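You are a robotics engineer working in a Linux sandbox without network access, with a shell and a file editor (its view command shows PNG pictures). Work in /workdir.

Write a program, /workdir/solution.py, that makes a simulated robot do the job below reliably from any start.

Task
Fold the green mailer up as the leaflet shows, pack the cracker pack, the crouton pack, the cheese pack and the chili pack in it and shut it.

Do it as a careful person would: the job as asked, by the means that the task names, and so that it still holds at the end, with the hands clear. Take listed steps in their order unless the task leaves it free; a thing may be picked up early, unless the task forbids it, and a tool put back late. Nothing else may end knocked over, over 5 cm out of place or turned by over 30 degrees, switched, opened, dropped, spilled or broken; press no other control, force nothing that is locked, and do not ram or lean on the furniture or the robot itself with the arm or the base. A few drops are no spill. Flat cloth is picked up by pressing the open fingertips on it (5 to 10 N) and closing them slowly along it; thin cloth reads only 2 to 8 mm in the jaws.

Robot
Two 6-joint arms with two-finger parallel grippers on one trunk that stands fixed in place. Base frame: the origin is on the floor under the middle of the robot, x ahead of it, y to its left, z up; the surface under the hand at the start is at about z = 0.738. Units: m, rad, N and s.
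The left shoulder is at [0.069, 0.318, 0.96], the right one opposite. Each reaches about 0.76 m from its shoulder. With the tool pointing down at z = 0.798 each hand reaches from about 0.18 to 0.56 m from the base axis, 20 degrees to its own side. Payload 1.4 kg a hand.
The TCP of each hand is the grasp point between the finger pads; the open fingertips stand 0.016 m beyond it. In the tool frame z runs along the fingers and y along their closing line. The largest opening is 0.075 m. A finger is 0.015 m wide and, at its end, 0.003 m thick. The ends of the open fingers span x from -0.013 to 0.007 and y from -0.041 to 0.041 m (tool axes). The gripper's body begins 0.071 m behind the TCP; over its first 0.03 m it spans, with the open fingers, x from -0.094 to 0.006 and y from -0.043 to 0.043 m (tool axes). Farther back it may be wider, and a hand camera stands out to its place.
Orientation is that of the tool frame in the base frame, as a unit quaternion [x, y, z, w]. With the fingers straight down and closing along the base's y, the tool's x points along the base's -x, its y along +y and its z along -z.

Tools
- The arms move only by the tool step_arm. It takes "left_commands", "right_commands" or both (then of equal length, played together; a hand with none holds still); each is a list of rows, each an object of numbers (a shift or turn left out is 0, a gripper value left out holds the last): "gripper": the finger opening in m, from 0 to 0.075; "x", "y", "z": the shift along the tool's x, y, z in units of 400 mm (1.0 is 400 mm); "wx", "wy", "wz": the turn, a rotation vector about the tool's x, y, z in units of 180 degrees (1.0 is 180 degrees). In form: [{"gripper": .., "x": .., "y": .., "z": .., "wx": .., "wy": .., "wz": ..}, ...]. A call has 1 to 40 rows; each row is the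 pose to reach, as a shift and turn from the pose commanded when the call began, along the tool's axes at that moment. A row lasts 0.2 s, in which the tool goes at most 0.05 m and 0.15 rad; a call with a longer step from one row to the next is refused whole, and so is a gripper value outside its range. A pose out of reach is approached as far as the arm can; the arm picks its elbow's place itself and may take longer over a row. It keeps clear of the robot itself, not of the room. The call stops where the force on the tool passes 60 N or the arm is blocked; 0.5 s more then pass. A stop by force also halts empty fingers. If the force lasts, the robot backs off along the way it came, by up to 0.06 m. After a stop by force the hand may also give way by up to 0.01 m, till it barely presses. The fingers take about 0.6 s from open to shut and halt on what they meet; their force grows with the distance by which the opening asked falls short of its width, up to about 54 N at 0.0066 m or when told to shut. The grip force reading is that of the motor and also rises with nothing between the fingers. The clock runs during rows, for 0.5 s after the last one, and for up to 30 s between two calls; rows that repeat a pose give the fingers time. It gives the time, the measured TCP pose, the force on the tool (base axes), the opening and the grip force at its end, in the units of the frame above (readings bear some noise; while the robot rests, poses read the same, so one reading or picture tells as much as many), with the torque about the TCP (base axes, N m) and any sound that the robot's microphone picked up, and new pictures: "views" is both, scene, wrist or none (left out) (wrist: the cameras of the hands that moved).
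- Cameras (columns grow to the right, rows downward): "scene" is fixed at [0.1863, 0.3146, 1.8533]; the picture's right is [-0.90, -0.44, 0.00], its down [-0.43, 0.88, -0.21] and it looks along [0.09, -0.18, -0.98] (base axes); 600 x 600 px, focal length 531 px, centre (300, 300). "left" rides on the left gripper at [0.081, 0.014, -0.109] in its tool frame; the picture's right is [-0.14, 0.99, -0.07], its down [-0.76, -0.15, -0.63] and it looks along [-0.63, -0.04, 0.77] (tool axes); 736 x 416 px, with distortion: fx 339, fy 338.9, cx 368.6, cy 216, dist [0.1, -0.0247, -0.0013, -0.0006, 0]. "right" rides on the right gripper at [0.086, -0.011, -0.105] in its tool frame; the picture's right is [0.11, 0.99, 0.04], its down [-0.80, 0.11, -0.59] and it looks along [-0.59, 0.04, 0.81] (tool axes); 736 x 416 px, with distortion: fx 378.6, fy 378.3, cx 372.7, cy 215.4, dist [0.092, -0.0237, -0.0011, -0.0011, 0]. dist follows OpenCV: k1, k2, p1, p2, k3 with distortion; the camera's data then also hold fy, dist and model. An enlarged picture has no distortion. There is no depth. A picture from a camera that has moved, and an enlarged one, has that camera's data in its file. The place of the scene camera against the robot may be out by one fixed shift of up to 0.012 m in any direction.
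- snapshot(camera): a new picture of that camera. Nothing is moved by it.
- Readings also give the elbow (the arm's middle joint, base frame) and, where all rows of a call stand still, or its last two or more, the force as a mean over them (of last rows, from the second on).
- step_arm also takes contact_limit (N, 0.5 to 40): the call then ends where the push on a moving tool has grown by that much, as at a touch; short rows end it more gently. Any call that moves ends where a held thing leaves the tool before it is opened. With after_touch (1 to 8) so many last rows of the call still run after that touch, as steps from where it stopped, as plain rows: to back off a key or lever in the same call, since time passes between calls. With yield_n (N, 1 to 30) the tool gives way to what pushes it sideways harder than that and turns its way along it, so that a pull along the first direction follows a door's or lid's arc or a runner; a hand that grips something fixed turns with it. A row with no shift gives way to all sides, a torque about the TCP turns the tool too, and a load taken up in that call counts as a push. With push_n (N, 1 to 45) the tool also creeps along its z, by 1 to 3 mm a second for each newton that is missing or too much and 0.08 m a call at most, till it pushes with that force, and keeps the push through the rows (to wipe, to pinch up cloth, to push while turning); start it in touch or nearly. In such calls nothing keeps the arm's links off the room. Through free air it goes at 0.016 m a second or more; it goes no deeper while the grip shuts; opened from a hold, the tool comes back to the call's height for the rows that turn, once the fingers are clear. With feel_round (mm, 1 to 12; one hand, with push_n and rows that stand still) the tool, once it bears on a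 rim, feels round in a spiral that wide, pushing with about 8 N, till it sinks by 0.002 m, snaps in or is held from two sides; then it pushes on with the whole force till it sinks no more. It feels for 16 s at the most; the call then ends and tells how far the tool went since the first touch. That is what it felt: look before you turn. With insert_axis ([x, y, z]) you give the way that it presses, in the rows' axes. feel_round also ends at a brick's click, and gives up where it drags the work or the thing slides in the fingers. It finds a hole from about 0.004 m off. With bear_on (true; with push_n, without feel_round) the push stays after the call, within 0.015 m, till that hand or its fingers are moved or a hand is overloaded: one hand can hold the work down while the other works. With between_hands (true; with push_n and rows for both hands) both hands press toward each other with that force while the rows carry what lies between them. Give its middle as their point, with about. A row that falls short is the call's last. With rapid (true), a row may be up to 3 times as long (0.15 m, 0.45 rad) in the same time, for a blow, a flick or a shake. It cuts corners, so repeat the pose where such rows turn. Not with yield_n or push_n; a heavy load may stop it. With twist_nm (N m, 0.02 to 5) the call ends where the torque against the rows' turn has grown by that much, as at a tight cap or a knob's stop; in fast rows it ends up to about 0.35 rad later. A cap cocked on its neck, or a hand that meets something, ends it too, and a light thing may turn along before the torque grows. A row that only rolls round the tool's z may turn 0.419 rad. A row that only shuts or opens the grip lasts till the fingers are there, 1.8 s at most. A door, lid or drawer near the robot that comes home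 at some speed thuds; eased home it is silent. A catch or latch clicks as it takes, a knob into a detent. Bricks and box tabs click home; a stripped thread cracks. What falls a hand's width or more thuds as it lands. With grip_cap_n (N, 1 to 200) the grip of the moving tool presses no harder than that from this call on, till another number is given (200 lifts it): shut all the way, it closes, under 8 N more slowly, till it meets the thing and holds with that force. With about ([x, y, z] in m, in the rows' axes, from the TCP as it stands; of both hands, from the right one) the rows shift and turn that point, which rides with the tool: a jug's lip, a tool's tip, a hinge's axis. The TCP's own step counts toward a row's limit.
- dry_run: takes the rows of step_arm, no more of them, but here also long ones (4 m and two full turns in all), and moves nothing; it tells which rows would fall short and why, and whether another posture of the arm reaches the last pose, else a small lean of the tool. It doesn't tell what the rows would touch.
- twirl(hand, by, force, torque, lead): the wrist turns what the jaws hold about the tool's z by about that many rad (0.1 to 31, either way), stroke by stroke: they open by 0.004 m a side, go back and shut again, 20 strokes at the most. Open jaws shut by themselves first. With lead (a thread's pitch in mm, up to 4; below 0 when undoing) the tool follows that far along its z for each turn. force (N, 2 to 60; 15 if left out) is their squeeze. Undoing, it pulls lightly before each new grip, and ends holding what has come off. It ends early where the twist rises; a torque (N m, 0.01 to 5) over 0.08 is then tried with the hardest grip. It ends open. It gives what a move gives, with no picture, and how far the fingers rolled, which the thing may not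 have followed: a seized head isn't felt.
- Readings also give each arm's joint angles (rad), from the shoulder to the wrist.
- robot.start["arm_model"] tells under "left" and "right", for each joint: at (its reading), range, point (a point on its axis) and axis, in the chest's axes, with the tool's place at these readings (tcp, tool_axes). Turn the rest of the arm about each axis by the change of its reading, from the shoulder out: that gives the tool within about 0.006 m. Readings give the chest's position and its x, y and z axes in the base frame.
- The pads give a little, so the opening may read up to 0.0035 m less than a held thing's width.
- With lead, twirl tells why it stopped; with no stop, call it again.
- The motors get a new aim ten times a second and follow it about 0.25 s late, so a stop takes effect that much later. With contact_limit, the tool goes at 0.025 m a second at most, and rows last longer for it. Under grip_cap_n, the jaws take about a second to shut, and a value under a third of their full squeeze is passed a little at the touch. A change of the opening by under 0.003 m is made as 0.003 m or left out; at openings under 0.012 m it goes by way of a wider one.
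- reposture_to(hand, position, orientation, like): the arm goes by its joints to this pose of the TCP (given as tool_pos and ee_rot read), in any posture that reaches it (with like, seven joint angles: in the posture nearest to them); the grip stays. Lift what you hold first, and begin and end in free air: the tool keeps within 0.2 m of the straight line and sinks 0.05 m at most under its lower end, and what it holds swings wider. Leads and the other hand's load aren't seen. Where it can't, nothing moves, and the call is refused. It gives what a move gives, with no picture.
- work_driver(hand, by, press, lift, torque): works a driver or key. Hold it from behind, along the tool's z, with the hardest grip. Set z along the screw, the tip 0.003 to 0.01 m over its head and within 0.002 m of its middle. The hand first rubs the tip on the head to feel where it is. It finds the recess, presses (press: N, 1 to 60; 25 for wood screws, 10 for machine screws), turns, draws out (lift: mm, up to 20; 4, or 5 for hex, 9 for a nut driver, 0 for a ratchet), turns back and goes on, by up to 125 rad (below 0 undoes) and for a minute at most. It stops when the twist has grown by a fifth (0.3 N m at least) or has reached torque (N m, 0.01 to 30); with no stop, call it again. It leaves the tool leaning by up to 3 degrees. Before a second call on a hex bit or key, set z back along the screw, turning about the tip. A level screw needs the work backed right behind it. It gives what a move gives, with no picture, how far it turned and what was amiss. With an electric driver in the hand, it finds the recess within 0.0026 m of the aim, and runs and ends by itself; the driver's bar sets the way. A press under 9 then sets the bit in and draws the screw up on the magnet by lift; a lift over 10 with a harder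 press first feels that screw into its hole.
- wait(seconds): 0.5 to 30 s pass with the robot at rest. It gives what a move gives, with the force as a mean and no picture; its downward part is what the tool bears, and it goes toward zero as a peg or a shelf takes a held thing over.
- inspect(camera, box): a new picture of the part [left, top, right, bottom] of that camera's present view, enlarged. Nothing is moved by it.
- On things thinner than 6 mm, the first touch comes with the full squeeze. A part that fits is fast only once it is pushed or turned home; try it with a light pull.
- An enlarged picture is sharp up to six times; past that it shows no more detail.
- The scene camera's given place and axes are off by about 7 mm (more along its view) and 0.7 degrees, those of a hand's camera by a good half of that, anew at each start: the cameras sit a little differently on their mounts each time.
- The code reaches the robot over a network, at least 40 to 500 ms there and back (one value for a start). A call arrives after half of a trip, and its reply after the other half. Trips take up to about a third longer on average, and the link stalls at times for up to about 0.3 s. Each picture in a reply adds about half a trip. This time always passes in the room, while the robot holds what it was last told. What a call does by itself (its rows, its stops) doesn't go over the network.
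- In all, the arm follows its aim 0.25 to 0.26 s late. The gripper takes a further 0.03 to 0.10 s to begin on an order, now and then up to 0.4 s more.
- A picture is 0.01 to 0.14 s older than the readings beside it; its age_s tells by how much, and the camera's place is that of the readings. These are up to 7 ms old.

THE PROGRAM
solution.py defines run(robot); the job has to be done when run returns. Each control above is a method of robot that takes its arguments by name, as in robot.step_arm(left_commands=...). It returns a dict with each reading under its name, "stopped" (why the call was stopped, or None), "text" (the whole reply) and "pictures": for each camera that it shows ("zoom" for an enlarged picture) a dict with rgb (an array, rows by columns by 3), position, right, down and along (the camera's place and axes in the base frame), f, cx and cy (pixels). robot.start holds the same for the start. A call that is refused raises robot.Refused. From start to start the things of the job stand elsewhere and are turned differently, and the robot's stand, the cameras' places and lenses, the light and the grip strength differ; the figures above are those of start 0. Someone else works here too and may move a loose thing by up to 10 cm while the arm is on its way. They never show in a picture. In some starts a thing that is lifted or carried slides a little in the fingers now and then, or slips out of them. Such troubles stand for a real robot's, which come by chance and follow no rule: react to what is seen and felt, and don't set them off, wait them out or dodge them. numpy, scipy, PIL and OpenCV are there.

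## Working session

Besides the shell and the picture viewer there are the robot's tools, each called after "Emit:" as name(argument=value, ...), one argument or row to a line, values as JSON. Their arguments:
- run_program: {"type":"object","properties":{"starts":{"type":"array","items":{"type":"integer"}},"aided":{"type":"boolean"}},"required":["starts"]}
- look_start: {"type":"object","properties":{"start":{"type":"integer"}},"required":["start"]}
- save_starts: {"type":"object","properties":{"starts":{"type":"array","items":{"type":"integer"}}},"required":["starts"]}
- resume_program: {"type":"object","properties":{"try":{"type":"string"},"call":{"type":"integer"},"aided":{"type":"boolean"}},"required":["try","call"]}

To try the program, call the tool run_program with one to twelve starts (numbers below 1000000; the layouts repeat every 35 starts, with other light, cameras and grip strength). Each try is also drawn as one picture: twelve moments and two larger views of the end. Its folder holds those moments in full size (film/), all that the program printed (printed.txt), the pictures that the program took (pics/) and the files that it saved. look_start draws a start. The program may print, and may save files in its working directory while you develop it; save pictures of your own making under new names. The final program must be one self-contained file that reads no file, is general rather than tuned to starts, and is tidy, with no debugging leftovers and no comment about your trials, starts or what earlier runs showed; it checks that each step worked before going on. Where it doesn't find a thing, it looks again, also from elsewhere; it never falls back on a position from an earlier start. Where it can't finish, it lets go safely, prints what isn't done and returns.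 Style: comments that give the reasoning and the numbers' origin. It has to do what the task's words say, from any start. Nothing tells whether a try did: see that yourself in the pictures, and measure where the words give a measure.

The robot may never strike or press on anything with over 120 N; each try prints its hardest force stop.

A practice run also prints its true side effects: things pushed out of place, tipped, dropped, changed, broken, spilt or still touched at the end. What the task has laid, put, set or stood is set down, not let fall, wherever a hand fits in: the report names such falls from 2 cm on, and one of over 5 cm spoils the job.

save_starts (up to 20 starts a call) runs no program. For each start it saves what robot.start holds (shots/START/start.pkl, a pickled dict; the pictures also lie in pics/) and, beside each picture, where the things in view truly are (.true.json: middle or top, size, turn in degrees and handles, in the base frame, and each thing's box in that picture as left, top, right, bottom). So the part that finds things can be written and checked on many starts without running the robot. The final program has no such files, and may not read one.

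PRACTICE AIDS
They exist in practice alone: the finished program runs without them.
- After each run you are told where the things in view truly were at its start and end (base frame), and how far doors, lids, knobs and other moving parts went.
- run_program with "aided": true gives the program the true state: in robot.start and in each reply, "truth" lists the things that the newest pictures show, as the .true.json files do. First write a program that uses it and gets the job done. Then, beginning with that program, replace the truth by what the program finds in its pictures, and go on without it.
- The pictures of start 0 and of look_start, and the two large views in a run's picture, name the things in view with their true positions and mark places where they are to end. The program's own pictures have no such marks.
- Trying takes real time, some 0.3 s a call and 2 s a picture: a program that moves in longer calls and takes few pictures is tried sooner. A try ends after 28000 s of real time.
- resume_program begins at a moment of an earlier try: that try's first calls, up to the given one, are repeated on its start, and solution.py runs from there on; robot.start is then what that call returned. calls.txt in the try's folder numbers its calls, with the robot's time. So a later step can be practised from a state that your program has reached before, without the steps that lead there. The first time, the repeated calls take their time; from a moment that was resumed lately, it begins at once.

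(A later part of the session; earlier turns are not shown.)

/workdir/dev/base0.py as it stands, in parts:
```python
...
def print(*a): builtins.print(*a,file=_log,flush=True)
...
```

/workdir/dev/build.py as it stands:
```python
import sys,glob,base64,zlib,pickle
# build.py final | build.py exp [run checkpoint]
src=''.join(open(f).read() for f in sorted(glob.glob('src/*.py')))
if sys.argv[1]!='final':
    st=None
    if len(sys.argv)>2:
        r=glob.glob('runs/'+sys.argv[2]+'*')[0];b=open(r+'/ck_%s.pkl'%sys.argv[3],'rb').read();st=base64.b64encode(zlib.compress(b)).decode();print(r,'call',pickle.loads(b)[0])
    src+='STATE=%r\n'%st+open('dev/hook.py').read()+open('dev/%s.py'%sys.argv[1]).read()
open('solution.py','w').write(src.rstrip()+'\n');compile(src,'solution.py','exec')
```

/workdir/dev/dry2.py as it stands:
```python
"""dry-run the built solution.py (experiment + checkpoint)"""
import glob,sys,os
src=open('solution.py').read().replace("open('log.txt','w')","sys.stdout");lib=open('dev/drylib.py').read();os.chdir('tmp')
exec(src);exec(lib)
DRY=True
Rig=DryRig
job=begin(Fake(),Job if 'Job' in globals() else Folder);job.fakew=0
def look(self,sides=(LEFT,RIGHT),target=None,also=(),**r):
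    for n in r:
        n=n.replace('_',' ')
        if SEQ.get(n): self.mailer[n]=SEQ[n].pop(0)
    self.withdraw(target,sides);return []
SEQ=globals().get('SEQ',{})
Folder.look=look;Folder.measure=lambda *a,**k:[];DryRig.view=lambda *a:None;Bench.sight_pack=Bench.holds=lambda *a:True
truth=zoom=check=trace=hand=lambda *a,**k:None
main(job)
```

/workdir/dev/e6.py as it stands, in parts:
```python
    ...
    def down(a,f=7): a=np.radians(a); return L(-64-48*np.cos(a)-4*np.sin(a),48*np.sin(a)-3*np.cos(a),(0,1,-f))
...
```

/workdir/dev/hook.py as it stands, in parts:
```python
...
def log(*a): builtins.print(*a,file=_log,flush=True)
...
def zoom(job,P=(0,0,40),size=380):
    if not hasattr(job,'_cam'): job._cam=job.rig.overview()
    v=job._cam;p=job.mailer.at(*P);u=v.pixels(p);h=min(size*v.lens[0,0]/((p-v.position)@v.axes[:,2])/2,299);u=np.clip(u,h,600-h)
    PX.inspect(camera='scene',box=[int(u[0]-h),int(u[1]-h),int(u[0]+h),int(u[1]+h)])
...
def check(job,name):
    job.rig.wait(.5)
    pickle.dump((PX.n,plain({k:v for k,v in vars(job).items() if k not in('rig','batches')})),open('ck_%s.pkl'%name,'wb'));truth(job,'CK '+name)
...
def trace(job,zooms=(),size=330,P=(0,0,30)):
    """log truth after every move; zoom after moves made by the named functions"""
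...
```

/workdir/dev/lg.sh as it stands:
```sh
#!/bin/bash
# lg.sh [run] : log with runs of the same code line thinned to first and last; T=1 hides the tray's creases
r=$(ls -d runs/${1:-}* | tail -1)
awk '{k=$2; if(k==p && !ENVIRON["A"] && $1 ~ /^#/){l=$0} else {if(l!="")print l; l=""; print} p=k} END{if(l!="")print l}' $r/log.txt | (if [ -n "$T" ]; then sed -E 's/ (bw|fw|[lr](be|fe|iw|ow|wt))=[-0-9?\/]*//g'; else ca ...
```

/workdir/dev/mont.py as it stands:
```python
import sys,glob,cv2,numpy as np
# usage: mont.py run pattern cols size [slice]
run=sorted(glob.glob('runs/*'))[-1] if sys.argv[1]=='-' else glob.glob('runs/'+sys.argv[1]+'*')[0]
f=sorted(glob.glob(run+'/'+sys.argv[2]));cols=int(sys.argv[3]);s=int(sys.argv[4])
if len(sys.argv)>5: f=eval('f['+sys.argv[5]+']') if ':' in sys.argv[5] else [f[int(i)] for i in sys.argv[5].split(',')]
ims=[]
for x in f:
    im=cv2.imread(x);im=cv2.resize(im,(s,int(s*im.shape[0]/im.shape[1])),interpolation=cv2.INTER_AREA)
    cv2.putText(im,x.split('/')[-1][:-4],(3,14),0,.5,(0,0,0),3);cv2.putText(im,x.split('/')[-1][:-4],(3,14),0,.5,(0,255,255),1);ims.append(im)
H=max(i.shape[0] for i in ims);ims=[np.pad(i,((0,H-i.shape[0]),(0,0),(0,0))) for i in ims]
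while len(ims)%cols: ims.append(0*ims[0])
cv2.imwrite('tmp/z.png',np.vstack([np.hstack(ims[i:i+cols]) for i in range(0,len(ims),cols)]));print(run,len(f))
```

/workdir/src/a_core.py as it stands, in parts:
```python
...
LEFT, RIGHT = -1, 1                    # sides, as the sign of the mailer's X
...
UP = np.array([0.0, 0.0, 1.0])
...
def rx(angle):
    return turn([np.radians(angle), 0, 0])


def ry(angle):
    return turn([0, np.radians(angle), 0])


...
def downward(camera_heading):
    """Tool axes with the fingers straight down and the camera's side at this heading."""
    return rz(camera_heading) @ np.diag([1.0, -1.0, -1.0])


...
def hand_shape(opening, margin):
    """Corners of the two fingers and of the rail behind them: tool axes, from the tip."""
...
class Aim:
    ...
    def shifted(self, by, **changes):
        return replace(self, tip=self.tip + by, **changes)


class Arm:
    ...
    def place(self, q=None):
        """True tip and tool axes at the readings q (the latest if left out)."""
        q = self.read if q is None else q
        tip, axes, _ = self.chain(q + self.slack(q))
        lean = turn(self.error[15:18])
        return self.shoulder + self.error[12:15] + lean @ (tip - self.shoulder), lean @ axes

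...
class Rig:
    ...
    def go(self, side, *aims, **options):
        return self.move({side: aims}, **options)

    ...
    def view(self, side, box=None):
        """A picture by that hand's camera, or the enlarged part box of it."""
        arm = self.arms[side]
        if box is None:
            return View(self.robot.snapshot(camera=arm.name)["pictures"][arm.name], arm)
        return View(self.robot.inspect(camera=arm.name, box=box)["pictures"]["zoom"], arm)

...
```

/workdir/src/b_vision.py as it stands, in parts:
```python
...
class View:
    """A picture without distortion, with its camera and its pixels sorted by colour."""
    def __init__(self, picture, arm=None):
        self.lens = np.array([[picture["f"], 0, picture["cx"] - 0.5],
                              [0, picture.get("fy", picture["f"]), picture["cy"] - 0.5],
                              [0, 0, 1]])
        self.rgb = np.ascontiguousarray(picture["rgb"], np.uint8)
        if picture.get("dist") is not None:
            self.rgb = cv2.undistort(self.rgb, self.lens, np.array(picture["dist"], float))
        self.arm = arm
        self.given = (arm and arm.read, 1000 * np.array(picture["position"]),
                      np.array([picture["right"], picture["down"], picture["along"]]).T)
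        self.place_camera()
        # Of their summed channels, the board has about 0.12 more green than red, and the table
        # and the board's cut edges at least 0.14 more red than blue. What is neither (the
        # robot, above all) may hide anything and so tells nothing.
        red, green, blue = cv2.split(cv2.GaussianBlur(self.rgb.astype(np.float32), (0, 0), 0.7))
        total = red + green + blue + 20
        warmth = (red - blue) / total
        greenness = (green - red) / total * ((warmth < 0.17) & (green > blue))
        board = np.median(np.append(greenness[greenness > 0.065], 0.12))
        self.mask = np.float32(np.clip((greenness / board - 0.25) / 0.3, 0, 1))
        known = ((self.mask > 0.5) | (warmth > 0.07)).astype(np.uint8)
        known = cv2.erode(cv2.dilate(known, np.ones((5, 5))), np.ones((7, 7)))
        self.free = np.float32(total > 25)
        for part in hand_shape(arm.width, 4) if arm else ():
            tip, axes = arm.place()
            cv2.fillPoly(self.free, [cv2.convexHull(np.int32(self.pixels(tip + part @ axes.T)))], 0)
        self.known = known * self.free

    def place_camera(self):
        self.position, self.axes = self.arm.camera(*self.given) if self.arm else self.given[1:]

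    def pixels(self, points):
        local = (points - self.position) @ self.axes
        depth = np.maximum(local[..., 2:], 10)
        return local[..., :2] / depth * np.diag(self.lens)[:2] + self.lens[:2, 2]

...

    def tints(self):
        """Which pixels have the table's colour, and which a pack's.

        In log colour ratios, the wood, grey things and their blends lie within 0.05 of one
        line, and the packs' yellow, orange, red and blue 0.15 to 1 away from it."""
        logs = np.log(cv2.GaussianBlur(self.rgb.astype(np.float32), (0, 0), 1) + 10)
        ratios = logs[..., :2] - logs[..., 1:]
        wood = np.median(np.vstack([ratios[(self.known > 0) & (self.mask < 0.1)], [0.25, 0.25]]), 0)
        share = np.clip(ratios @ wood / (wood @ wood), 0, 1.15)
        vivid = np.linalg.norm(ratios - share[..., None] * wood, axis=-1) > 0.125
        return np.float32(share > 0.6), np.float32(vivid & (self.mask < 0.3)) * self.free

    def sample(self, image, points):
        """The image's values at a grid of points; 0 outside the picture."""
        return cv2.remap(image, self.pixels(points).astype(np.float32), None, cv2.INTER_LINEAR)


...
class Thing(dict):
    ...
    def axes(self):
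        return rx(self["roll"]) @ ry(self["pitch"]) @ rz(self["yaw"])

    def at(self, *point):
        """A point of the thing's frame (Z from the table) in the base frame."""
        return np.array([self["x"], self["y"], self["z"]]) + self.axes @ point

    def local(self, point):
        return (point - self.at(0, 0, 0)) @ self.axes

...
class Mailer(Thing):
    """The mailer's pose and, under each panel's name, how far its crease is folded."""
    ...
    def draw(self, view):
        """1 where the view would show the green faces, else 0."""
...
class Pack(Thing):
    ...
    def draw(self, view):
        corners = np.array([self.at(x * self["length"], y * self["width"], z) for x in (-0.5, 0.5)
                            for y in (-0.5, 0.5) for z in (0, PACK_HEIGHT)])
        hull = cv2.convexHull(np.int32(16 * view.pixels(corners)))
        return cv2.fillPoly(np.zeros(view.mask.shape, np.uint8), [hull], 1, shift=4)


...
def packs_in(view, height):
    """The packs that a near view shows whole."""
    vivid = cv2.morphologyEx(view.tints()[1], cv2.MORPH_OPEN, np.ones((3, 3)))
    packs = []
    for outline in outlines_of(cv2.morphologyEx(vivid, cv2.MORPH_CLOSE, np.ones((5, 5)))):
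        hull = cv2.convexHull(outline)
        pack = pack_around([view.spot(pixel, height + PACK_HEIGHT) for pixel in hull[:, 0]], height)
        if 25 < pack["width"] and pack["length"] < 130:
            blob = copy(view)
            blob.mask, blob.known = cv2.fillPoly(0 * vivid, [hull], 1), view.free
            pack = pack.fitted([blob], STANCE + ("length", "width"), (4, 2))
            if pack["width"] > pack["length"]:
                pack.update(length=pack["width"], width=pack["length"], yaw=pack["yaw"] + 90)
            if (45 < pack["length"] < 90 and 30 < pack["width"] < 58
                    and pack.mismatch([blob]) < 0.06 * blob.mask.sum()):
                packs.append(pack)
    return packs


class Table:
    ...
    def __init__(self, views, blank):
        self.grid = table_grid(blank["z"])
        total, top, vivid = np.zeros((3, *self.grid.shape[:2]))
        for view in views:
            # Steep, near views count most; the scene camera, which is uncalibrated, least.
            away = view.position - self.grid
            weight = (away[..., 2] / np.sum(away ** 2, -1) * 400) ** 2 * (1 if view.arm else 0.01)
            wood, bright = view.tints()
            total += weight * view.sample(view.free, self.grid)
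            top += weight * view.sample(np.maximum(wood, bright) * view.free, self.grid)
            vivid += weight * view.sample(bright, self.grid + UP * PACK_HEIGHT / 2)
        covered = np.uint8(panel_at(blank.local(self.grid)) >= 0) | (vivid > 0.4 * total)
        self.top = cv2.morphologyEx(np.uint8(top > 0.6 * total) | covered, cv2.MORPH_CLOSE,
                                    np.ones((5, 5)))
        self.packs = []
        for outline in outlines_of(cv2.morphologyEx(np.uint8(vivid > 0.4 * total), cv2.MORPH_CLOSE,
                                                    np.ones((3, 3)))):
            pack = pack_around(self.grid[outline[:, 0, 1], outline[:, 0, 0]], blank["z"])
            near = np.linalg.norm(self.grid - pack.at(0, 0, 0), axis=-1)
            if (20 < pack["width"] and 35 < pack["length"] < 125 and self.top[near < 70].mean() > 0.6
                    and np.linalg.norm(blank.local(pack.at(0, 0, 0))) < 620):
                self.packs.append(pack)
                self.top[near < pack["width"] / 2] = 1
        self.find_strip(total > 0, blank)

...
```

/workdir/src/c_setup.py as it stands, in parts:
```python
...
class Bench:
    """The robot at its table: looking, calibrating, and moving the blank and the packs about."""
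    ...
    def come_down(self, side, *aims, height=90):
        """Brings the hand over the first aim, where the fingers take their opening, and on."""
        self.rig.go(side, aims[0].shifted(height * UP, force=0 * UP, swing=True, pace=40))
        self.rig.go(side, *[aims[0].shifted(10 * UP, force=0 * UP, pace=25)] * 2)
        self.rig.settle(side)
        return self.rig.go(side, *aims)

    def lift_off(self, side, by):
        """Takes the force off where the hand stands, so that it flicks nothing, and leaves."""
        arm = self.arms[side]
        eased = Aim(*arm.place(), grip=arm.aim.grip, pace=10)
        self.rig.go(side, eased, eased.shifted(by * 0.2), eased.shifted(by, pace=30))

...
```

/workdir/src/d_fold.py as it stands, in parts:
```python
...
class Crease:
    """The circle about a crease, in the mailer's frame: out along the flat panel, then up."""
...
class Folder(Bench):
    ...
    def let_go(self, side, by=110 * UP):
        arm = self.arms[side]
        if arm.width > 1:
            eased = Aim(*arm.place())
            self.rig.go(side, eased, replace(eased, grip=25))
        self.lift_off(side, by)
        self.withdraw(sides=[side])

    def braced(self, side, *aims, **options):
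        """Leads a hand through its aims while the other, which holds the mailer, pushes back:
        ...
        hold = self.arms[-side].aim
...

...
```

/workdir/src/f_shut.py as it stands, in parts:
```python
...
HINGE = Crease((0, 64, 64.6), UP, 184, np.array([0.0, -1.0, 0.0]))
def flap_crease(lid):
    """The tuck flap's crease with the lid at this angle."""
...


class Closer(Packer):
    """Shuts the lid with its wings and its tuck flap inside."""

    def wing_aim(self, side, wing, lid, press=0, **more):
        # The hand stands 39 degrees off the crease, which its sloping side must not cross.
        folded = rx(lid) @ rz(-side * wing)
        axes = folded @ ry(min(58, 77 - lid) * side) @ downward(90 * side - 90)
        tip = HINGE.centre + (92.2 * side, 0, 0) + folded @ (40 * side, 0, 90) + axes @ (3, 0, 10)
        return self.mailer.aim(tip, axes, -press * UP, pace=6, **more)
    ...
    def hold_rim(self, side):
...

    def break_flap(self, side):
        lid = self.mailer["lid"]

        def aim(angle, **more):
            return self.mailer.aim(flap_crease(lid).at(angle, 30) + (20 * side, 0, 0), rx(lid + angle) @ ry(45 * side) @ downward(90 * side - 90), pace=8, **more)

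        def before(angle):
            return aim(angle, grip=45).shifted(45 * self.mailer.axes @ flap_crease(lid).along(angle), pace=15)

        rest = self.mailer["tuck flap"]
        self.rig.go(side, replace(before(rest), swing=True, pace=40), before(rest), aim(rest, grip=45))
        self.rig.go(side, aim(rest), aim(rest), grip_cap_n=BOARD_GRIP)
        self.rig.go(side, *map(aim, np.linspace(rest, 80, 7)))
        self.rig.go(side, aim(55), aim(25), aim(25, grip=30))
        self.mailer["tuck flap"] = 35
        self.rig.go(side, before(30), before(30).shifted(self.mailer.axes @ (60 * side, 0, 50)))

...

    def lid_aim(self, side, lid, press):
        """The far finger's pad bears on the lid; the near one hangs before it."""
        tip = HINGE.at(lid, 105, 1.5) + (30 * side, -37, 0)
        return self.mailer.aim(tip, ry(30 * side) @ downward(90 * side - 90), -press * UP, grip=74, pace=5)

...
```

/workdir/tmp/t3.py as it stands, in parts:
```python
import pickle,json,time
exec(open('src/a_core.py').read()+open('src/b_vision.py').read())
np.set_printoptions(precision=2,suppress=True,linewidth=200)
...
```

View /workdir/tmp/z.png

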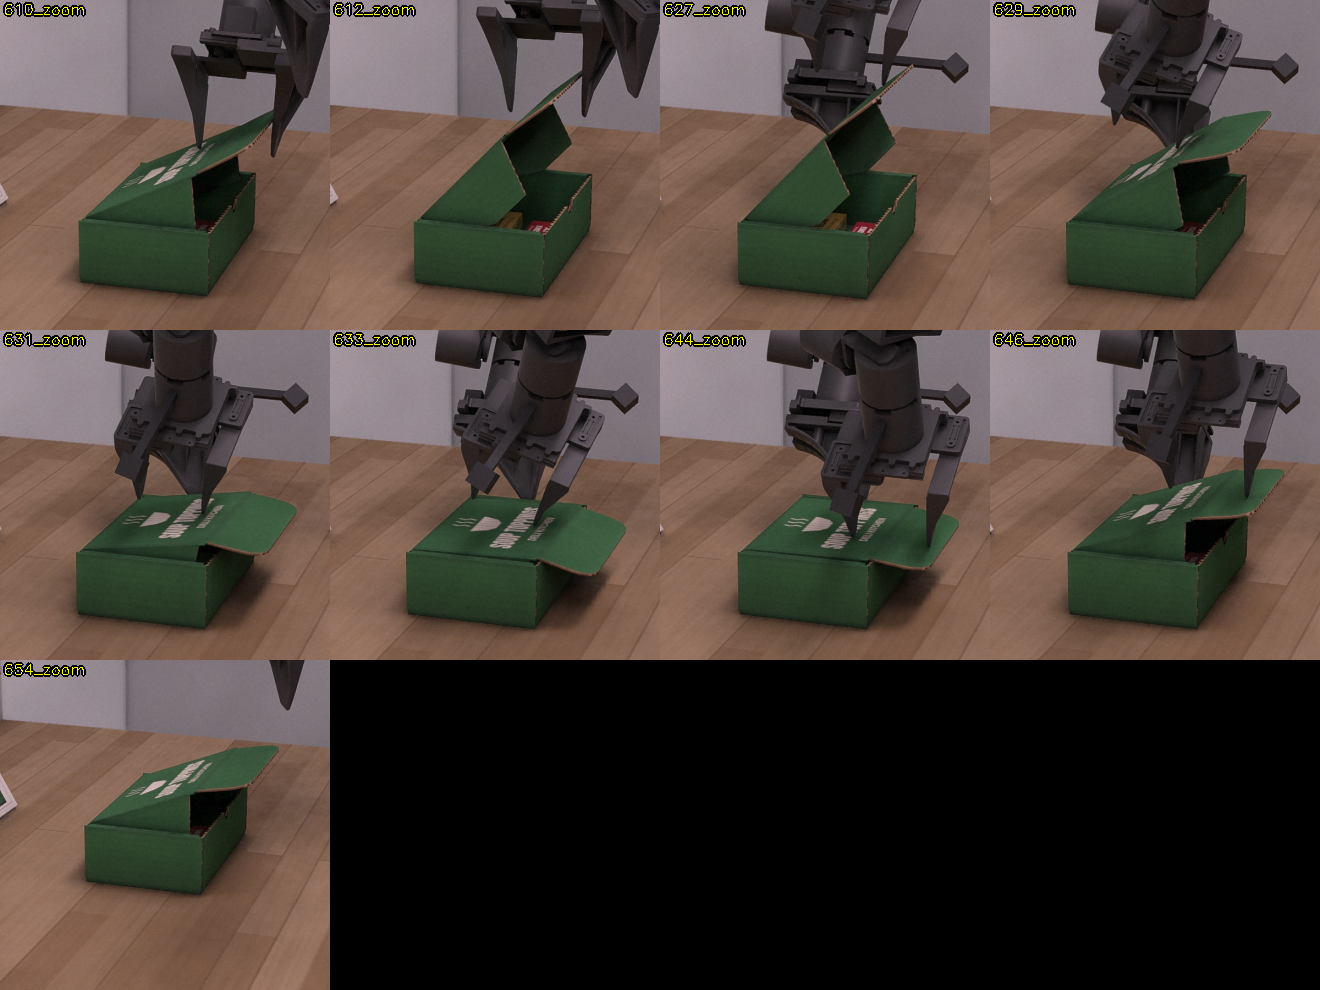

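```bash
cd /workdir
python3 - <<'E'
s=open('src/f_shut.py').read()
a=s.index('    def break_flap');b=s.index('    def lid_aim')
s=s[:a]+'''    def bend_flap(self, side):
        """Bends the flap of the shut lid down over the front wall, so that it keeps half a fold."""
        edge = Crease((40 * side, -65.5, 64), UP, 175, HINGE.up)

        def aim(angle, share=1):
            return self.mailer.aim(edge.at(angle, 30, 4), flat_on(side, 10), share * edge.push(angle, 30, 80), pace=6)

        self.come_down(side, aim(75), *map(aim, np.linspace(90, 165, 6)), aim(165), height=70)
        self.rig.go(side, aim(140, 0.3), aim(100, 0), aim(75, 0).shifted(self.mailer.axes @ (30 * side, -45, 20), pace=15))

    def shoehorn(self, side):
        """Folds the flap under by its edge, with the side of the shut fingers, and sets these just
        inside the front wall, where they will guide it down."""
        def aim(y, z, lean, push, lift=0):
            return self.mailer.aim((-45 * side, y, z), flat_on(side, lean), (0, push, lift), pace=5)

        _, y, z = flap_crease(self.mailer["lid"]).at(self.mailer["tuck flap"], 58) - (0, 4, 12)
        self.come_down(side, aim(y - 18, z, 0, 0), height=60)
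        self.braced(side, aim(y, z, 0, 2), aim(y + 8, z - 2, 0, 5.5, -1))
        self.braced(side, aim(-78, 82, 10, 4.2))
        push = 3.7
        for _ in range(4):
            self.braced(side, *[aim(-49, 78, 17, push, 0.7)] * 2)
            lag = -49 - self.mailer.local(self.arms[side].place()[0])[1]
            if lag < 2.5:
                break
            push += 0.25 * lag
        self.braced(side, aim(-49, 60, 17, push, -0.5), *[aim(-51, 48, 17, push - 1, -1.5)] * 2)
        self.braced(side, *[aim(-55, 48, 15, 0, -1)] * 3)

    def press_aim(self, side, lid, press):
        return self.mailer.aim(HINGE.at(lid, 95, 2) + (55 * side, 0, 0), flat_on(side, 0, 45), -press * UP, pace=5)

    def tuck_in(self, side):
        self.come_down(-side, *[self.press_aim(-side, *row) for row in ((45, 0), (52, 2), (62, 5), (70, 7), (76, 8), (76, 8))], height=40)
        horn = self.arms[side].aim
        self.rig.go(side, horn.shifted(horn.axes @ (0, 0, -45), force=3 * UP), horn.shifted(horn.axes @ (0, 0, -110), pace=25))
        self.rig.go(-side, *[self.press_aim(-side, *row) for row in ((84, 8), *[(90, 15)] * 4)])
        self.lift_off(-side, 90 * UP)

'''+s[b:]
s=s.replace('''class Closer''','''def flat_on(side, lean, outward=30):
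    """Tool axes that set the fingers' flat side to the front wall, leaning off it and outward."""
    return rx(lean) @ ry(outward * side) @ downward(90 * side - 90)


class Closer''')
s=s.replace("HINGE.at(lid, 105, 1.5)","HINGE.at(lid, 116, 1.5)")
open('src/f_shut.py','w').write(s)
E
cat > dev/h5.py <<'E'
SEQ={'lid':[63,90],'tuck flap':[40,90]}
def main(job):
    trace(job,('tuck_in','shoehorn','bend_flap'),300,(0,-20,80))
    job.come_down(LEFT,*[job.press_aim(LEFT,*r) for r in ((40,0),(50,3),(70,4),(88,5),(88,5))],height=40)
    job.mailer['lid']=88
    m=job.mailer
    job.rig.go(LEFT,m.aim((-40,-95,68),flat_on(LEFT,10),(0,-1,-3),pace=8))
    cd=Bench.come_down;Bench.come_down=lambda s,side,*a,**k:s.rig.go(side,*a[1:])
    job.bend_flap(LEFT);Bench.come_down=cd
    job.let_go(RIGHT)
    job.look(lid=(40,90),tuck_flap=(0,80));job.hold_rim(RIGHT);zoom(job);check(job,'bent')
    job.shoehorn(LEFT);job.mailer.update({'lid':60,'tuck flap':110});job.lift_off(RIGHT,job.mailer.axes@(40,0,110));check(job,'horn')
    job.tuck_in(LEFT);job.look(lid=(30,95),tuck_flap=(0,110));zoom(job)
E
python3 dev/build.py h5 059 h && python3 dev/dry2.py
```

```text
runs/059_start8 call 558
   come_down   l finger~lid 0@2; l finger~tuck flap 0@2; l rail~tuck flap 2@3; l finger~left lid wing 0@3; l wrist~tuck flap 10@3
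   <lambda>   l finger~tuck flap 0@4
   bend_flap   l finger~tuck flap 0@0
   come_down   r tip~right lid wing 1@0
   shoehorn   l finger~tuck flap 3@1
   shoehorn   l finger~tuck flap 0@0; l cam~tuck flap 11@0
   shoehorn   l finger~tuck flap 0@0; l cam~tuck flap 1@0
   shoehorn   l finger~tuck flap 0@0; l cam~tuck flap 0@1; l rail~tuck flap 0@1; l finger~lid 0@0; l finger~front wall 0@1
   shoehorn   l finger~tuck flap 0@0; l rail~tuck flap 1@0; l cam~tuck flap 0@0
   come_down  ARMS 16@0 qa 
   come_down  ARMS 8@0 qa 
   come_down  ARMS 1@1 qa r finger~lid 1@3
   tuck_in  ARMS 1@0 qa l finger~tuck flap 4@0; l rail~tuck flap 2@0
   tuck_in   r finger~lid 0@0; r finger~tuck flap 0@1
   lift_off  ARMS 12@2 qa r finger~tuck flap 0@0; r finger~lid 0@1
```

```bash
cd /workdir && sed -i 's/(-45 \* side, y, z), flat_on(side, lean)/(-35 * side, y, z), flat_on(side, lean, 35)/; s/(55 \* side, 0, 0), flat_on(side, 0, 45)/(65 * side, 0, 0), flat_on(side, 0, 45)/' src/f_shut.py && python3 dev/build.py h5 059 h && python3 dev/dry2.py | cut -c1-60
```

```text
runs/059_start8 call 558
   come_down   l finger~left lid wing 0@2; l finger~lid 1@1;
   <lambda>   l finger~tuck flap 0@4
   bend_flap   l finger~tuck flap 0@0
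   come_down   r tip~right lid wing 1@0
   shoehorn   l finger~tuck flap 1@1
   shoehorn   l finger~tuck flap 0@0; l cam~tuck flap 9@0
   shoehorn   l finger~tuck flap 0@0; l cam~tuck flap 1@0
   shoehorn   l finger~tuck flap 0@0; l cam~tuck flap 1@0; l
   shoehorn   l finger~tuck flap 0@0; l rail~lid 1@0; l cam~
   come_down  ARMS 28@0 qa 
   come_down  ARMS 2@3 qa r finger~lid 1@3; r finger~right l
   tuck_in  ARMS 1@0 qa l finger~tuck flap 2@0; l rail~tuck 
   tuck_in   r finger~lid 0@0; r finger~tuck flap 0@1; r fin
   lift_off   r finger~right lid wing 0@0; r finger~lid 0@1
```

```bash
cd /workdir && sed -i 's/(65 \* side, 0, 0), flat_on(side, 0, 45)/(65 * side, 0, 0), ry(40 * side) @ downward(-90)/' src/f_shut.py && python3 dev/build.py h5 059 h && python3 dev/dry2.py | cut -c1-60
```

```text
runs/059_start8 call 558
   come_down   l finger~left lid wing 0@2; l finger~lid 1@2;
   <lambda>   l finger~tuck flap 0@4
   bend_flap   l finger~tuck flap 0@0
   come_down   r tip~right lid wing 1@0
   shoehorn   l finger~tuck flap 1@1
   shoehorn   l finger~tuck flap 0@0; l cam~tuck flap 9@0
   shoehorn   l finger~tuck flap 0@0; l cam~tuck flap 1@0
   shoehorn   l finger~tuck flap 0@0; l cam~tuck flap 1@0; l
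   shoehorn   l finger~tuck flap 0@0; l rail~lid 1@0; l cam~
   come_down  ARMS 27@4 qa r finger~lid 0@3; r finger~right 
   tuck_in   l finger~tuck flap 2@0; l rail~tuck flap 2@0
   tuck_in   r finger~right lid wing 0@0; r finger~lid 0@0
   lift_off   r finger~lid 0@0; r finger~right lid wing 0@1
```

Emit:
resume_program(
  try="059",
  call=558,
  aided=true,
)

```text
refused: try: one of 048_start8, 049_start8, 050_start8, 051_start8, 052_start8, 053_start8, 054_start8, 055_start8, 056_start8, 057_start8, 058_start8, 059_start8
```

Emit:
resume_program(
  try="059_start8",
  call=558,
  aided=true,
)

```text
start 8: the program ran to its end; ended at 1149 s after 53 calls; force stops 0; side effects: none; picture: runs/060_start8/film.png
truly, at the start (base frame, m): green mailer middle [0.374, 0.178, 0.75], turned -50.0 degrees; cracker pack middle [0.361, -0.101, 0.757], turned 89.0 degrees; green mailer inside top [0.377, 0.18, 0.751], turned -50.0 degrees; crouton pack middle [0.461, 0.555, 0.757], turned -126.0 degrees; cheese pack middle [0.566, 0.522, 0.757], turned -176.0 degrees; chili pack middle [0.421, -0.282, 0.757], turned 89.0 degrees; green mailer left outer wall middle [0.287, 0.281, 0.75], turned to 0.0 degrees (shut 90.0, open 0.0); green mailer left wall top middle [0.265, 0.308, 0.75], turned to 0.0 degrees (shut 90.0, open 0.0); green mailer left front ear middle [0.219, 0.216, 0.75], turned to -0.0 degrees (shut 90.0, open 0.0); green mailer left inner wall middle [0.243, 0.334, 0.75], turned to 0.0 degrees (shut 90.0, open 0.0); green mailer left back ear middle [0.363, 0.337, 0.75], turned to 0.0 degrees (shut 90.0, open 0.0); green mailer front wall middle [0.301, 0.116, 0.75], turned to 0.0 degrees (shut 90.0, open 0.0); green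 mailer right front ear middle [0.384, 0.019, 0.75], turned to -0.0 degrees (shut 90.0, open 0.0); green mailer back wall middle [0.447, 0.239, 0.75], turned to -0.0 degrees (shut 90.0, open 0.0); green mailer left lid wing middle [0.446, 0.389, 0.75], turned to 0.0 degrees (shut 90.0, open 0.0); green mailer right outer wall middle [0.461, 0.074, 0.75], turned to 0.0 degrees (shut 90.0, open 0.0)
truly, at the end (base frame, m): green mailer middle [0.387, 0.019, 0.75], turned -87.0 degrees; green mailer left wall top middle [0.382, 0.12, 0.813], turned to 91.4 degrees (shut 90.0, open 0.0); green mailer left lid wing middle [0.382, 0.112, 0.787], turned to 89.0 degrees (shut 90.0, open 0.0); green mailer left outer wall middle [0.381, 0.123, 0.782], turned to 89.6 degrees (shut 90.0, open 0.0); green mailer right wall top middle [0.393, -0.081, 0.813], turned to 90.3 degrees (shut 90.0, open 0.0); green mailer left inner wall middle [0.382, 0.116, 0.782], turned to 88.0 degrees (shut 90.0, open 0.0); green mailer right lid wing middle [0.393, -0.073, 0.787], turned to 89.0 degrees (shut 90.0, open 0.0); green mailer right outer wall middle [0.393, -0.084, 0.782], turned to 89.6 degrees (shut 90.0, open 0.0); green mailer right inner wall middle [0.393, -0.077, 0.782], turned to 89.0 degrees (shut 90.0, open 0.0); green mailer front wall middle [0.323, 0.016, 0.781], turned to 89.3 degrees (shut 90.0, open 0.0); green mailer lid middle [0.388, 0.02, 0.81], turned to 91.1 degrees (shut 90.0, open 0.0); green mailer tuck flap middle [0.326, 0.016, 0.78], turned to 88.5 degrees (shut 90.0, open 0.0); green mailer back wall middle [0.451, 0.023, 0.781], turned to 91.1 degrees (shut 90.0, open 0.0)
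truly, parts that move: green mailer left outer wall turns from 90 (shut) to 0 (open) degrees: 0 at the start, 0 to 89.6 on the way, 89.6 at the end; green mailer left wall top turns from 90 (shut) to 0 (open) degrees: 0 at the start, 0 to 91.4 on the way, 91.4 at the end; green mailer left front ear turns from 90 (shut) to 0 (open) degrees: -0 at the start, -0 to 89.6 on the way, 89.5 at the end; green mailer left inner wall turns from 90 (shut) to 0 (open) degrees: 0 at the start, 0 to 88 on the way, 88 at the end; green mailer left back ear turns from 90 (shut) to 0 (open) degrees: 0 at the start, 0 to 0 on the way, 0 at the end; green mailer front wall turns from 90 (shut) to 0 (open) degrees: 0 at the start, 0 to 90.2 on the way, 89.3 at the end; green mailer right front ear turns from 90 (shut) to 0 (open) degrees: -0 at the start, -0 to 89.8 on the way, 89.6 at the end; green mailer back wall turns from 90 (shut) to 0 (open) degrees: -0 at the start, -0 to 91.2 on the way, 91.1 at the end
```

```bash
cd /workdir && A=1 T=1 W=170 bash dev/lg.sh && python3 dev/mont.py - 'pics/*zoom.png' 5 280
```

```text
 #561 main:2 l tip[-67 -21 68] off[-2 10 -2] w0 F[0.2 -1.3 -4.2] d(-3 -4 1) llw=89 rlw=89
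 #562 main:5 l tip[-44 -86 70] off[-4 9 2] w0 F[1. -2.2 -3.3] d(-1 -31 15) llw=89 rlw=89
 #563 <lambda>:0 l tip[-35 -22 70] off[5 56 34] w0 F[1.1 0.9 -3.6] d(19 17 -0) llw=89 rlw=89
 #564 bend_flap:8 l tip[-68 -134 97] off[2 4 2] w0 F[-0.6 -0.8 0.6] d(-20 -72 17) llw=89 l=74 rlw=89 tf=9
 #566 let_go:4 r tip[131 -14 8] off[-8 1 7] w25 F[1.2 -0.2 -2.3] d(-20 -72 17) llw=89 l=74 rlw=89 tf=9
LOOK 0.8s #571 t=1090 est(386.4 24.8 -74.3) d(-2.4 0.2 -3.1 0.3) tilt0 l=66/70 tf=9/4 llw=88/90 rlw=88/90 
 #572 hold_rim:2 r tip[145 1 121] off[-2 1 1] w43 F[0.7 -0.3 0.8] d(-1 -2 0) llw=88 l=66 rlw=88 tf=9
 #575 hold_rim:3 r tip[106 -1 56] off[4 -1 -10] w10 F[-0.1 0.2 -24.1] d(-5 -3 0) llw=88 l=67 rlw=88 tf=9
CK bent #577 t=1101 est(386.4 24.8 -74.3) d(-4.4 4.2 -3.1 0.3) tilt0 l=67/70 tf=9/4 llw=88/90 rlw=88/90 
 #582 shoehorn:7 l tip[35 -130 113] off[0 0 1] w0 F[0.7 0.1 -1.1] d(-5 -3 0) llw=88 l=66 rlw=88 tf=10
 #584 shoehorn:8 l tip[34 -99 112] off[-1 6 2] w0 F[0.7 4.6 -1.8] d(-5 -2 0) llw=88 l=61 rlw=88 tf=40
 #586 shoehorn:9 l tip[33 -75 84] off[-2 3 2] w0 F[1.6 4.3 -2.2] d(-5 -2 0) llw=88 l=57 rlw=88 tf=83
 #588 shoehorn:12 l tip[34 -43 82] off[-1 6 4] w0 F[1.1 3.4 -0.7] d(-5 -2 0) llw=88 l=50 rlw=88 tf=114
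 #590 shoehorn:17 l tip[33 -50 51] off[-2 1 3] w0 F[1.5 3.1 -3.7] d(-6 -1 -1) llw=88 l=64 rlw=88 tf=112
 #592 shoehorn:18 l tip[33 -53 50] off[-2 2 2] w0 F[1.2 0. -2.8] d(-6 -1 -1) llw=88 l=64 rlw=88 tf=111
CK horn #595 t=1126 est(386.4 24.8 -74.3) d(-2.4 4.2 -3.1 -0.7) tilt0 l=64/60 tf=110/110 llw=88/90 rlw=88/90 
 #601 tuck_in:1 r tip[67 -9 99] off[2 19 10] w0 F[-1.6 -1.5 -11.1] d(-4 -0 -2) llw=88 l=70 rlw=88 tf=107
 #603 tuck_in:3 l tip[-30 -80 129] off[-2 -2 -6] w0 F[-1.1 -0.3 1.3] d(4 3 -12) l=81 rlw=89 tf=96
 #605 tuck_in:4 r tip[74 -29 61] off[9 2 -6] w0 F[-1.9 0.4 -14.9] d(6 -1 -13) l=91 rlw=89 tf=88
LOOK 0.7s #610 t=1148 est(390.0 19.2 -86.7) d(-3.0 -0.2 -3.1 -0.3) tilt0 l=91/93 tf=88/99 llw=89/90 rlw=89/90 
real 179 cpu 3
runs/060_start8 12
```

View /workdir/tmp/z.png

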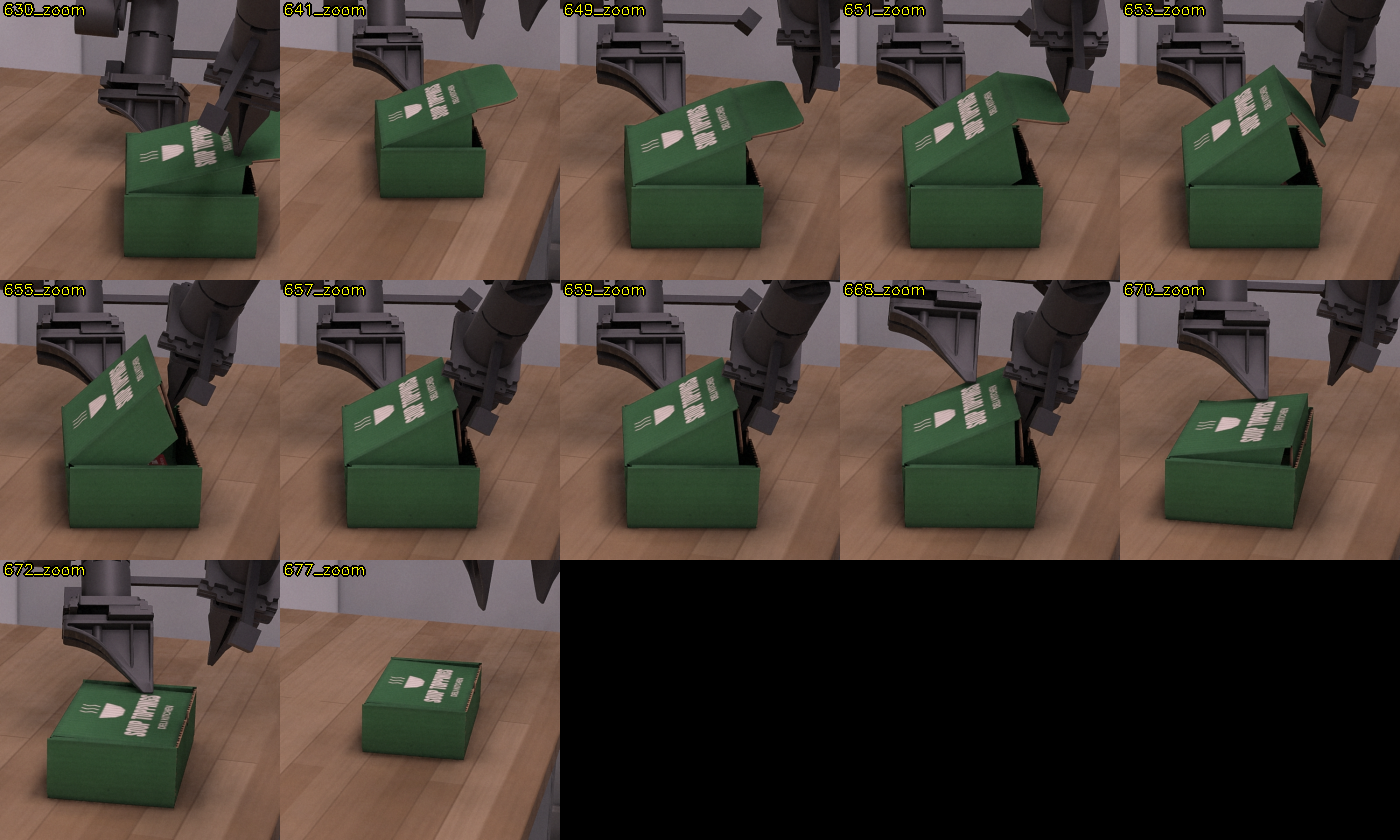

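```bash
cd /workdir
ls runs/054_start8/pics | grep -v json | tr '\n' ' '; python3 dev/mont.py 054 'pics/*t.png' 4 368 4:24
```

```text
467_left.png 469_left.png 471_right.png 473_right.png 475_left.png 476_right.png 478_left.png 483_left.png 484_right.png 488_zoom.png 490_zoom.png 493_zoom.png 496_left.png 497_right.png 499_right.png 504_left.png 505_right.png 509_zoom.png 511_zoom.png 513_zoom.png 516_left.png 517_right.png 519_left.png 524_left.png 526_left.png 531_left.png 532_right.png 535_zoom.png 537_zoom.png 539_zoom.png 542_left.png 543_right.png 545_right.png 550_left.png 551_right.png 556_zoom.png 558_zoom.png 560_zoom.png 563_left.png 564_right.png runs/054_start8 20
```

View /workdir/tmp/z.png

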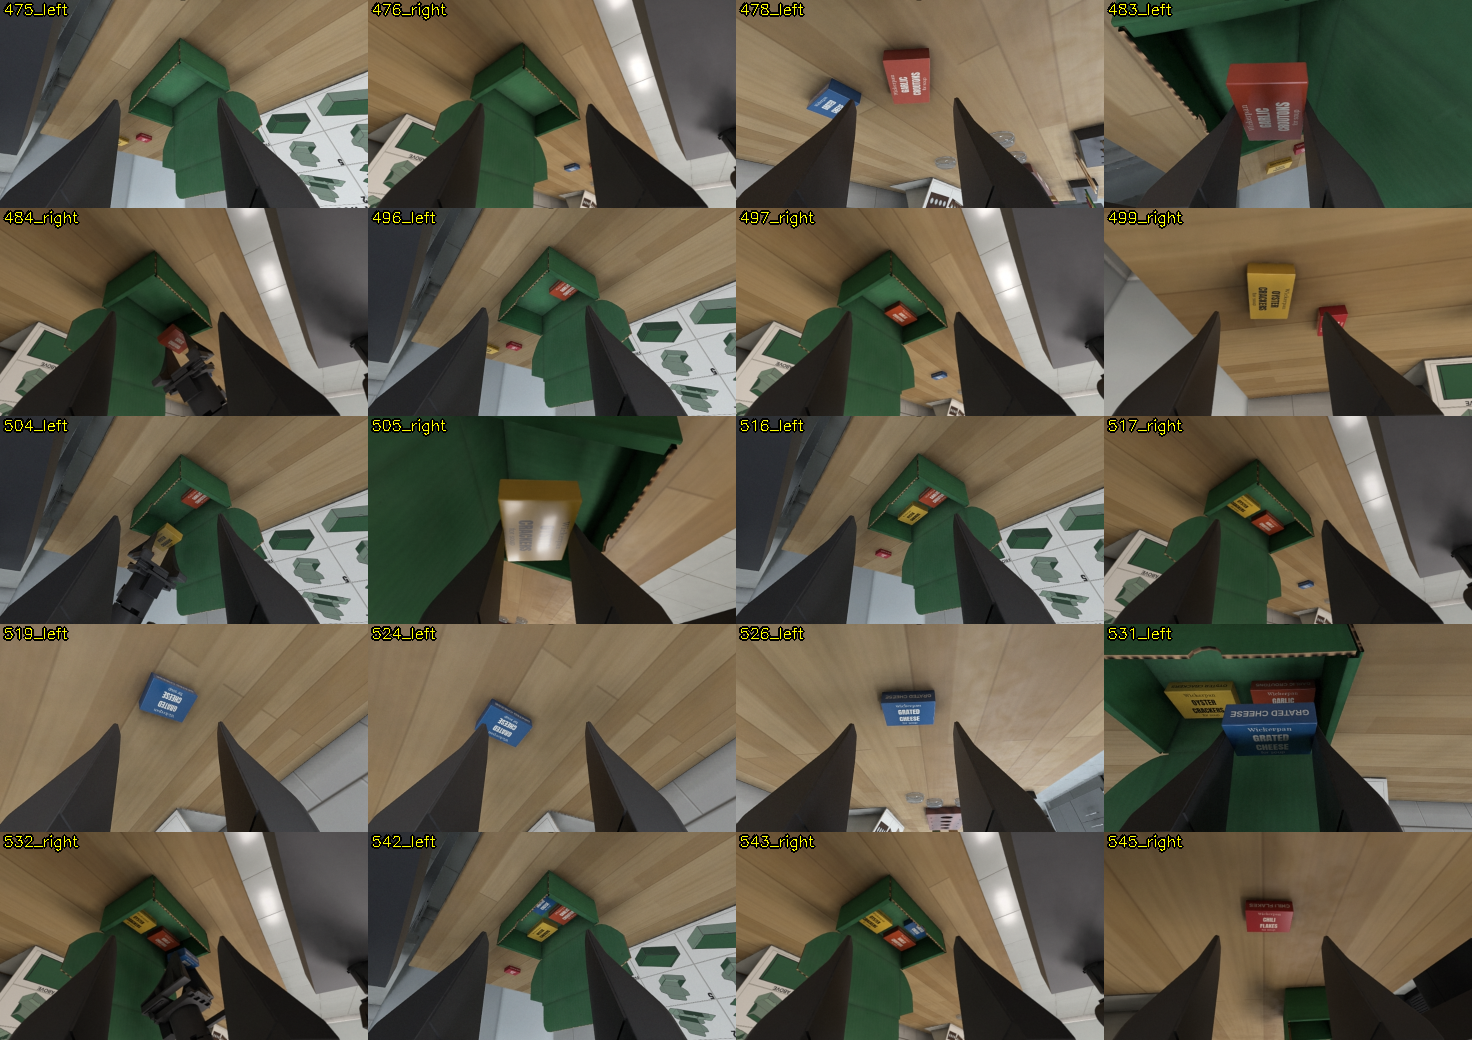

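```bash
cd /workdir && cat > dev/lk.py <<'E'
import glob,pickle,zlib,sys,time
exec(''.join(open(f).read() for f in sorted(glob.glob('src/*.py'))))
np.set_printoptions(precision=2,suppress=True,linewidth=200)
def load(f):
    d=pickle.loads(zlib.decompress(open(f,'rb').read()));V=[]
    for v in d['views']:
        x=View.__new__(View);vars(x).update(v);x.mask=np.float32(x.mask);x.known=np.float32(x.known);x.free=np.float32(x.free);x.rgb=cv2.imdecode(x.rgb,1);V.append(x)
    return d,V
E
cat > tmp/t1.py <<'E'
exec(open('dev/lk.py').read())
for f in sorted(glob.glob('runs/*/lk_*.pkz')):
    d,V=load(f);m=Mailer(d['post'])
    a=[(np.sum(m.draw(v)*v.known*(1-v.mask))/np.sum(m.draw(v)*v.known),np.sum((1-m.draw(v))*v.known*(v.mask))/np.sum(m.draw(v)*v.known)) for v in V]
    print(f[5:8],f[-7:-4],np.array(a).ravel(),end=' | ')
E
python3 tmp/t1.py
```

```text
053 388 [0.03 0.05] | 053 401 [0.01 0.14] | 053 407 [0.02 0.14 0.02 0.06] | 054 421 [0.03 0.14 0.03 0.05] | 054 429 [0.1  0.   0.1  0.05] | 054 441 [0.08 0.14 0.09 0.05] | 054 449 [0.14 0.14 0.09 0.  ] | 054 461 [0.14 0.14 0.14 0.06] | 054 475 [0.14 0.01 0.18 0.07] | 054 486 [0.14 0.14 0.15 0.06] | 054 494 [0.18 0.16 0.22 0.01] | 054 506 [0.17 0.15 0.18 0.06] | 055 510 [0.17 0.15 0.18 0.06] | 055 528 [0.15 0.15] | 055 546 [0.25 0.1 ] | 055 560 [0.24 0.16] | 056 510 [0.16 0.15 0.18 0.06] | 057 548 [0.23 0.09] | 057 558 [0.15 0.22] | 058 577 [0.16 0.24] | 059 538 [0.21 0.09] | 059 553 [0.19 0.29 0.23 0.1 ] | 059 572 [0.18 0.37] | 059 589 [0.13 0.39 0.13 0.12] | 060 571 [0.06 0.24 0.14 0.11] | 060 610 [0.06 0.22 0.07 0.24] | 
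```

```bash
cd /workdir && python3 - <<'E'
s=open('src/b_vision.py').read()
a=s.index('    def tints(self):');b=s.index('    def sample(self')
s=s[:a]+s[b:]
a=s.index("        # Of their summed channels");b=s.index("    def place_camera")
s=s[:a]+'''        self.free = np.float32(self.rgb.any(-1))        # what the hand itself doesn't hide
        for part in hand_shape(arm.width, 4) if arm else ():
            tip, axes = arm.place()
            cv2.fillPoly(self.free, [cv2.convexHull(np.int32(self.pixels(tip + part @ axes.T)))], 0)
        self.sort_pixels()

    def sort_pixels(self):
        """Sets the masks of the board, the table, the packs, and of what tells of the board."""
        # Of their summed channels, the board has about 0.12 more green than red, and the table
        # and the board's cut edges at least 0.14 more red than blue.
        red, green, blue = cv2.split(cv2.GaussianBlur(self.rgb.astype(np.float32), (0, 0), 0.7))
        total = red + green + blue + 20
        warmth = (red - blue) / total
        greenness = (green - red) / total * ((warmth < 0.17) & (green > blue))
        board = np.median(np.append(greenness[greenness > 0.065], 0.12))
        self.mask = np.float32(np.clip((greenness / board - 0.25) / 0.3, 0, 1))
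        known = np.uint8((self.mask > 0.5) | (warmth > 0.07))
        known = cv2.erode(cv2.dilate(known, np.ones((5, 5))), np.ones((7, 7))) * self.free
        # In log colour ratios, the wood, grey things and their blends lie within 0.05 of one
        # line, and the packs' yellow, orange, red and blue 0.15 to 1 away from it.
        logs = np.log(cv2.GaussianBlur(self.rgb.astype(np.float32), (0, 0), 1) + 10)
        ratios = logs[..., :2] - logs[..., 1:]
        wood = np.median(np.vstack([ratios[(known > 0) & (self.mask < 0.1)], [0.25, 0.25]]), 0)
        share = np.clip(ratios @ wood / (wood @ wood), 0, 1.15)
        vivid = np.linalg.norm(ratios - share[..., None] * wood, axis=-1) > 0.125
        self.wood = np.float32(share > 0.6) * self.free
        self.vivid = np.float32(vivid & (self.mask < 0.3)) * self.free
        # What is neither board nor table (the robot, a pack) may hide either, and tells nothing.
        packs = cv2.dilate(cv2.erode(self.vivid, np.ones((3, 3))), np.ones((7, 7)))
        self.known = known * (1 - packs)

'''+s[b:]
s=s.replace("view.tints()[1]","view.vivid").replace("            wood, bright = view.tints()\n","").replace("np.maximum(wood, bright) * view.free","np.maximum(view.wood, view.vivid)").replace("view.sample(bright,","view.sample(view.vivid,")
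open('src/b_vision.py','w').write(s)
s=open('dev/lk.py').read().replace("V.append(x)","x.sort_pixels();V.append(x)");open('dev/lk.py','w').write(s)
E
python3 tmp/t1.py; cat > tmp/t2.py <<'E'
exec(open('dev/lk.py').read())
ims=[]
for n in sys.argv[1:]:
    d,V=load(glob.glob('runs/%s*/lk_%s.pkz'%tuple(n.split(':')))[0]);m=Mailer(d['post'])
    for v in V:
        dr=m.draw(v);x=v.rgb[...,::-1].copy();x[v.known==0]//=2;x[(dr==1)&(v.mask<.5)&(v.known>0)]=(0,0,255);x[(dr==0)&(v.mask>.5)&(v.known>0)]=(255,0,0);ims.append(x)
if len(ims)%2: ims.append(0*ims[0])
cv2.imwrite('tmp/z.png',np.vstack([np.hstack(ims[i:i+2]) for i in range(0,len(ims),2)]))
E
python3 tmp/t2.py 054:506 059:553
```

```text
053 388 [0.02 0.05] | 053 401 [0.01 0.14] | 053 407 [0.02 0.14 0.02 0.05] | 054 421 [0.03 0.14 0.03 0.05] | 054 429 [0.   0.   0.05 0.05] | 054 441 [0.03 0.14 0.03 0.05] | 054 449 [0.05 0.16 0.04 0.  ] | 054 461 [0.03 0.16 0.03 0.06] | 054 475 [0.01 0.01 0.05 0.08] | 054 486 [0.03 0.16 0.04 0.07] | 054 494 [0.04 0.19 0.01 0.01] | 054 506 [0.04 0.17 0.04 0.07] | 055 510 [0.03 0.17 0.04 0.07] | 055 528 [0.01 0.18] | 055 546 [0.07 0.11] | 055 560 [0.09 0.2 ] | 056 510 [0.03 0.17 0.04 0.07] | 057 548 [0.07 0.1 ] | 057 558 [0.02 0.26] | 058 577 [0.02 0.28] | 059 538 [0.08 0.1 ] | 059 553 [0.05 0.33 0.08 0.11] | 059 572 [0.06 0.43] | 059 589 [0.09 0.41 0.07 0.12] | 060 571 [0.05 0.24 0.11 0.11] | 060 610 [0.05 0.22 0.05 0.24] | 
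```

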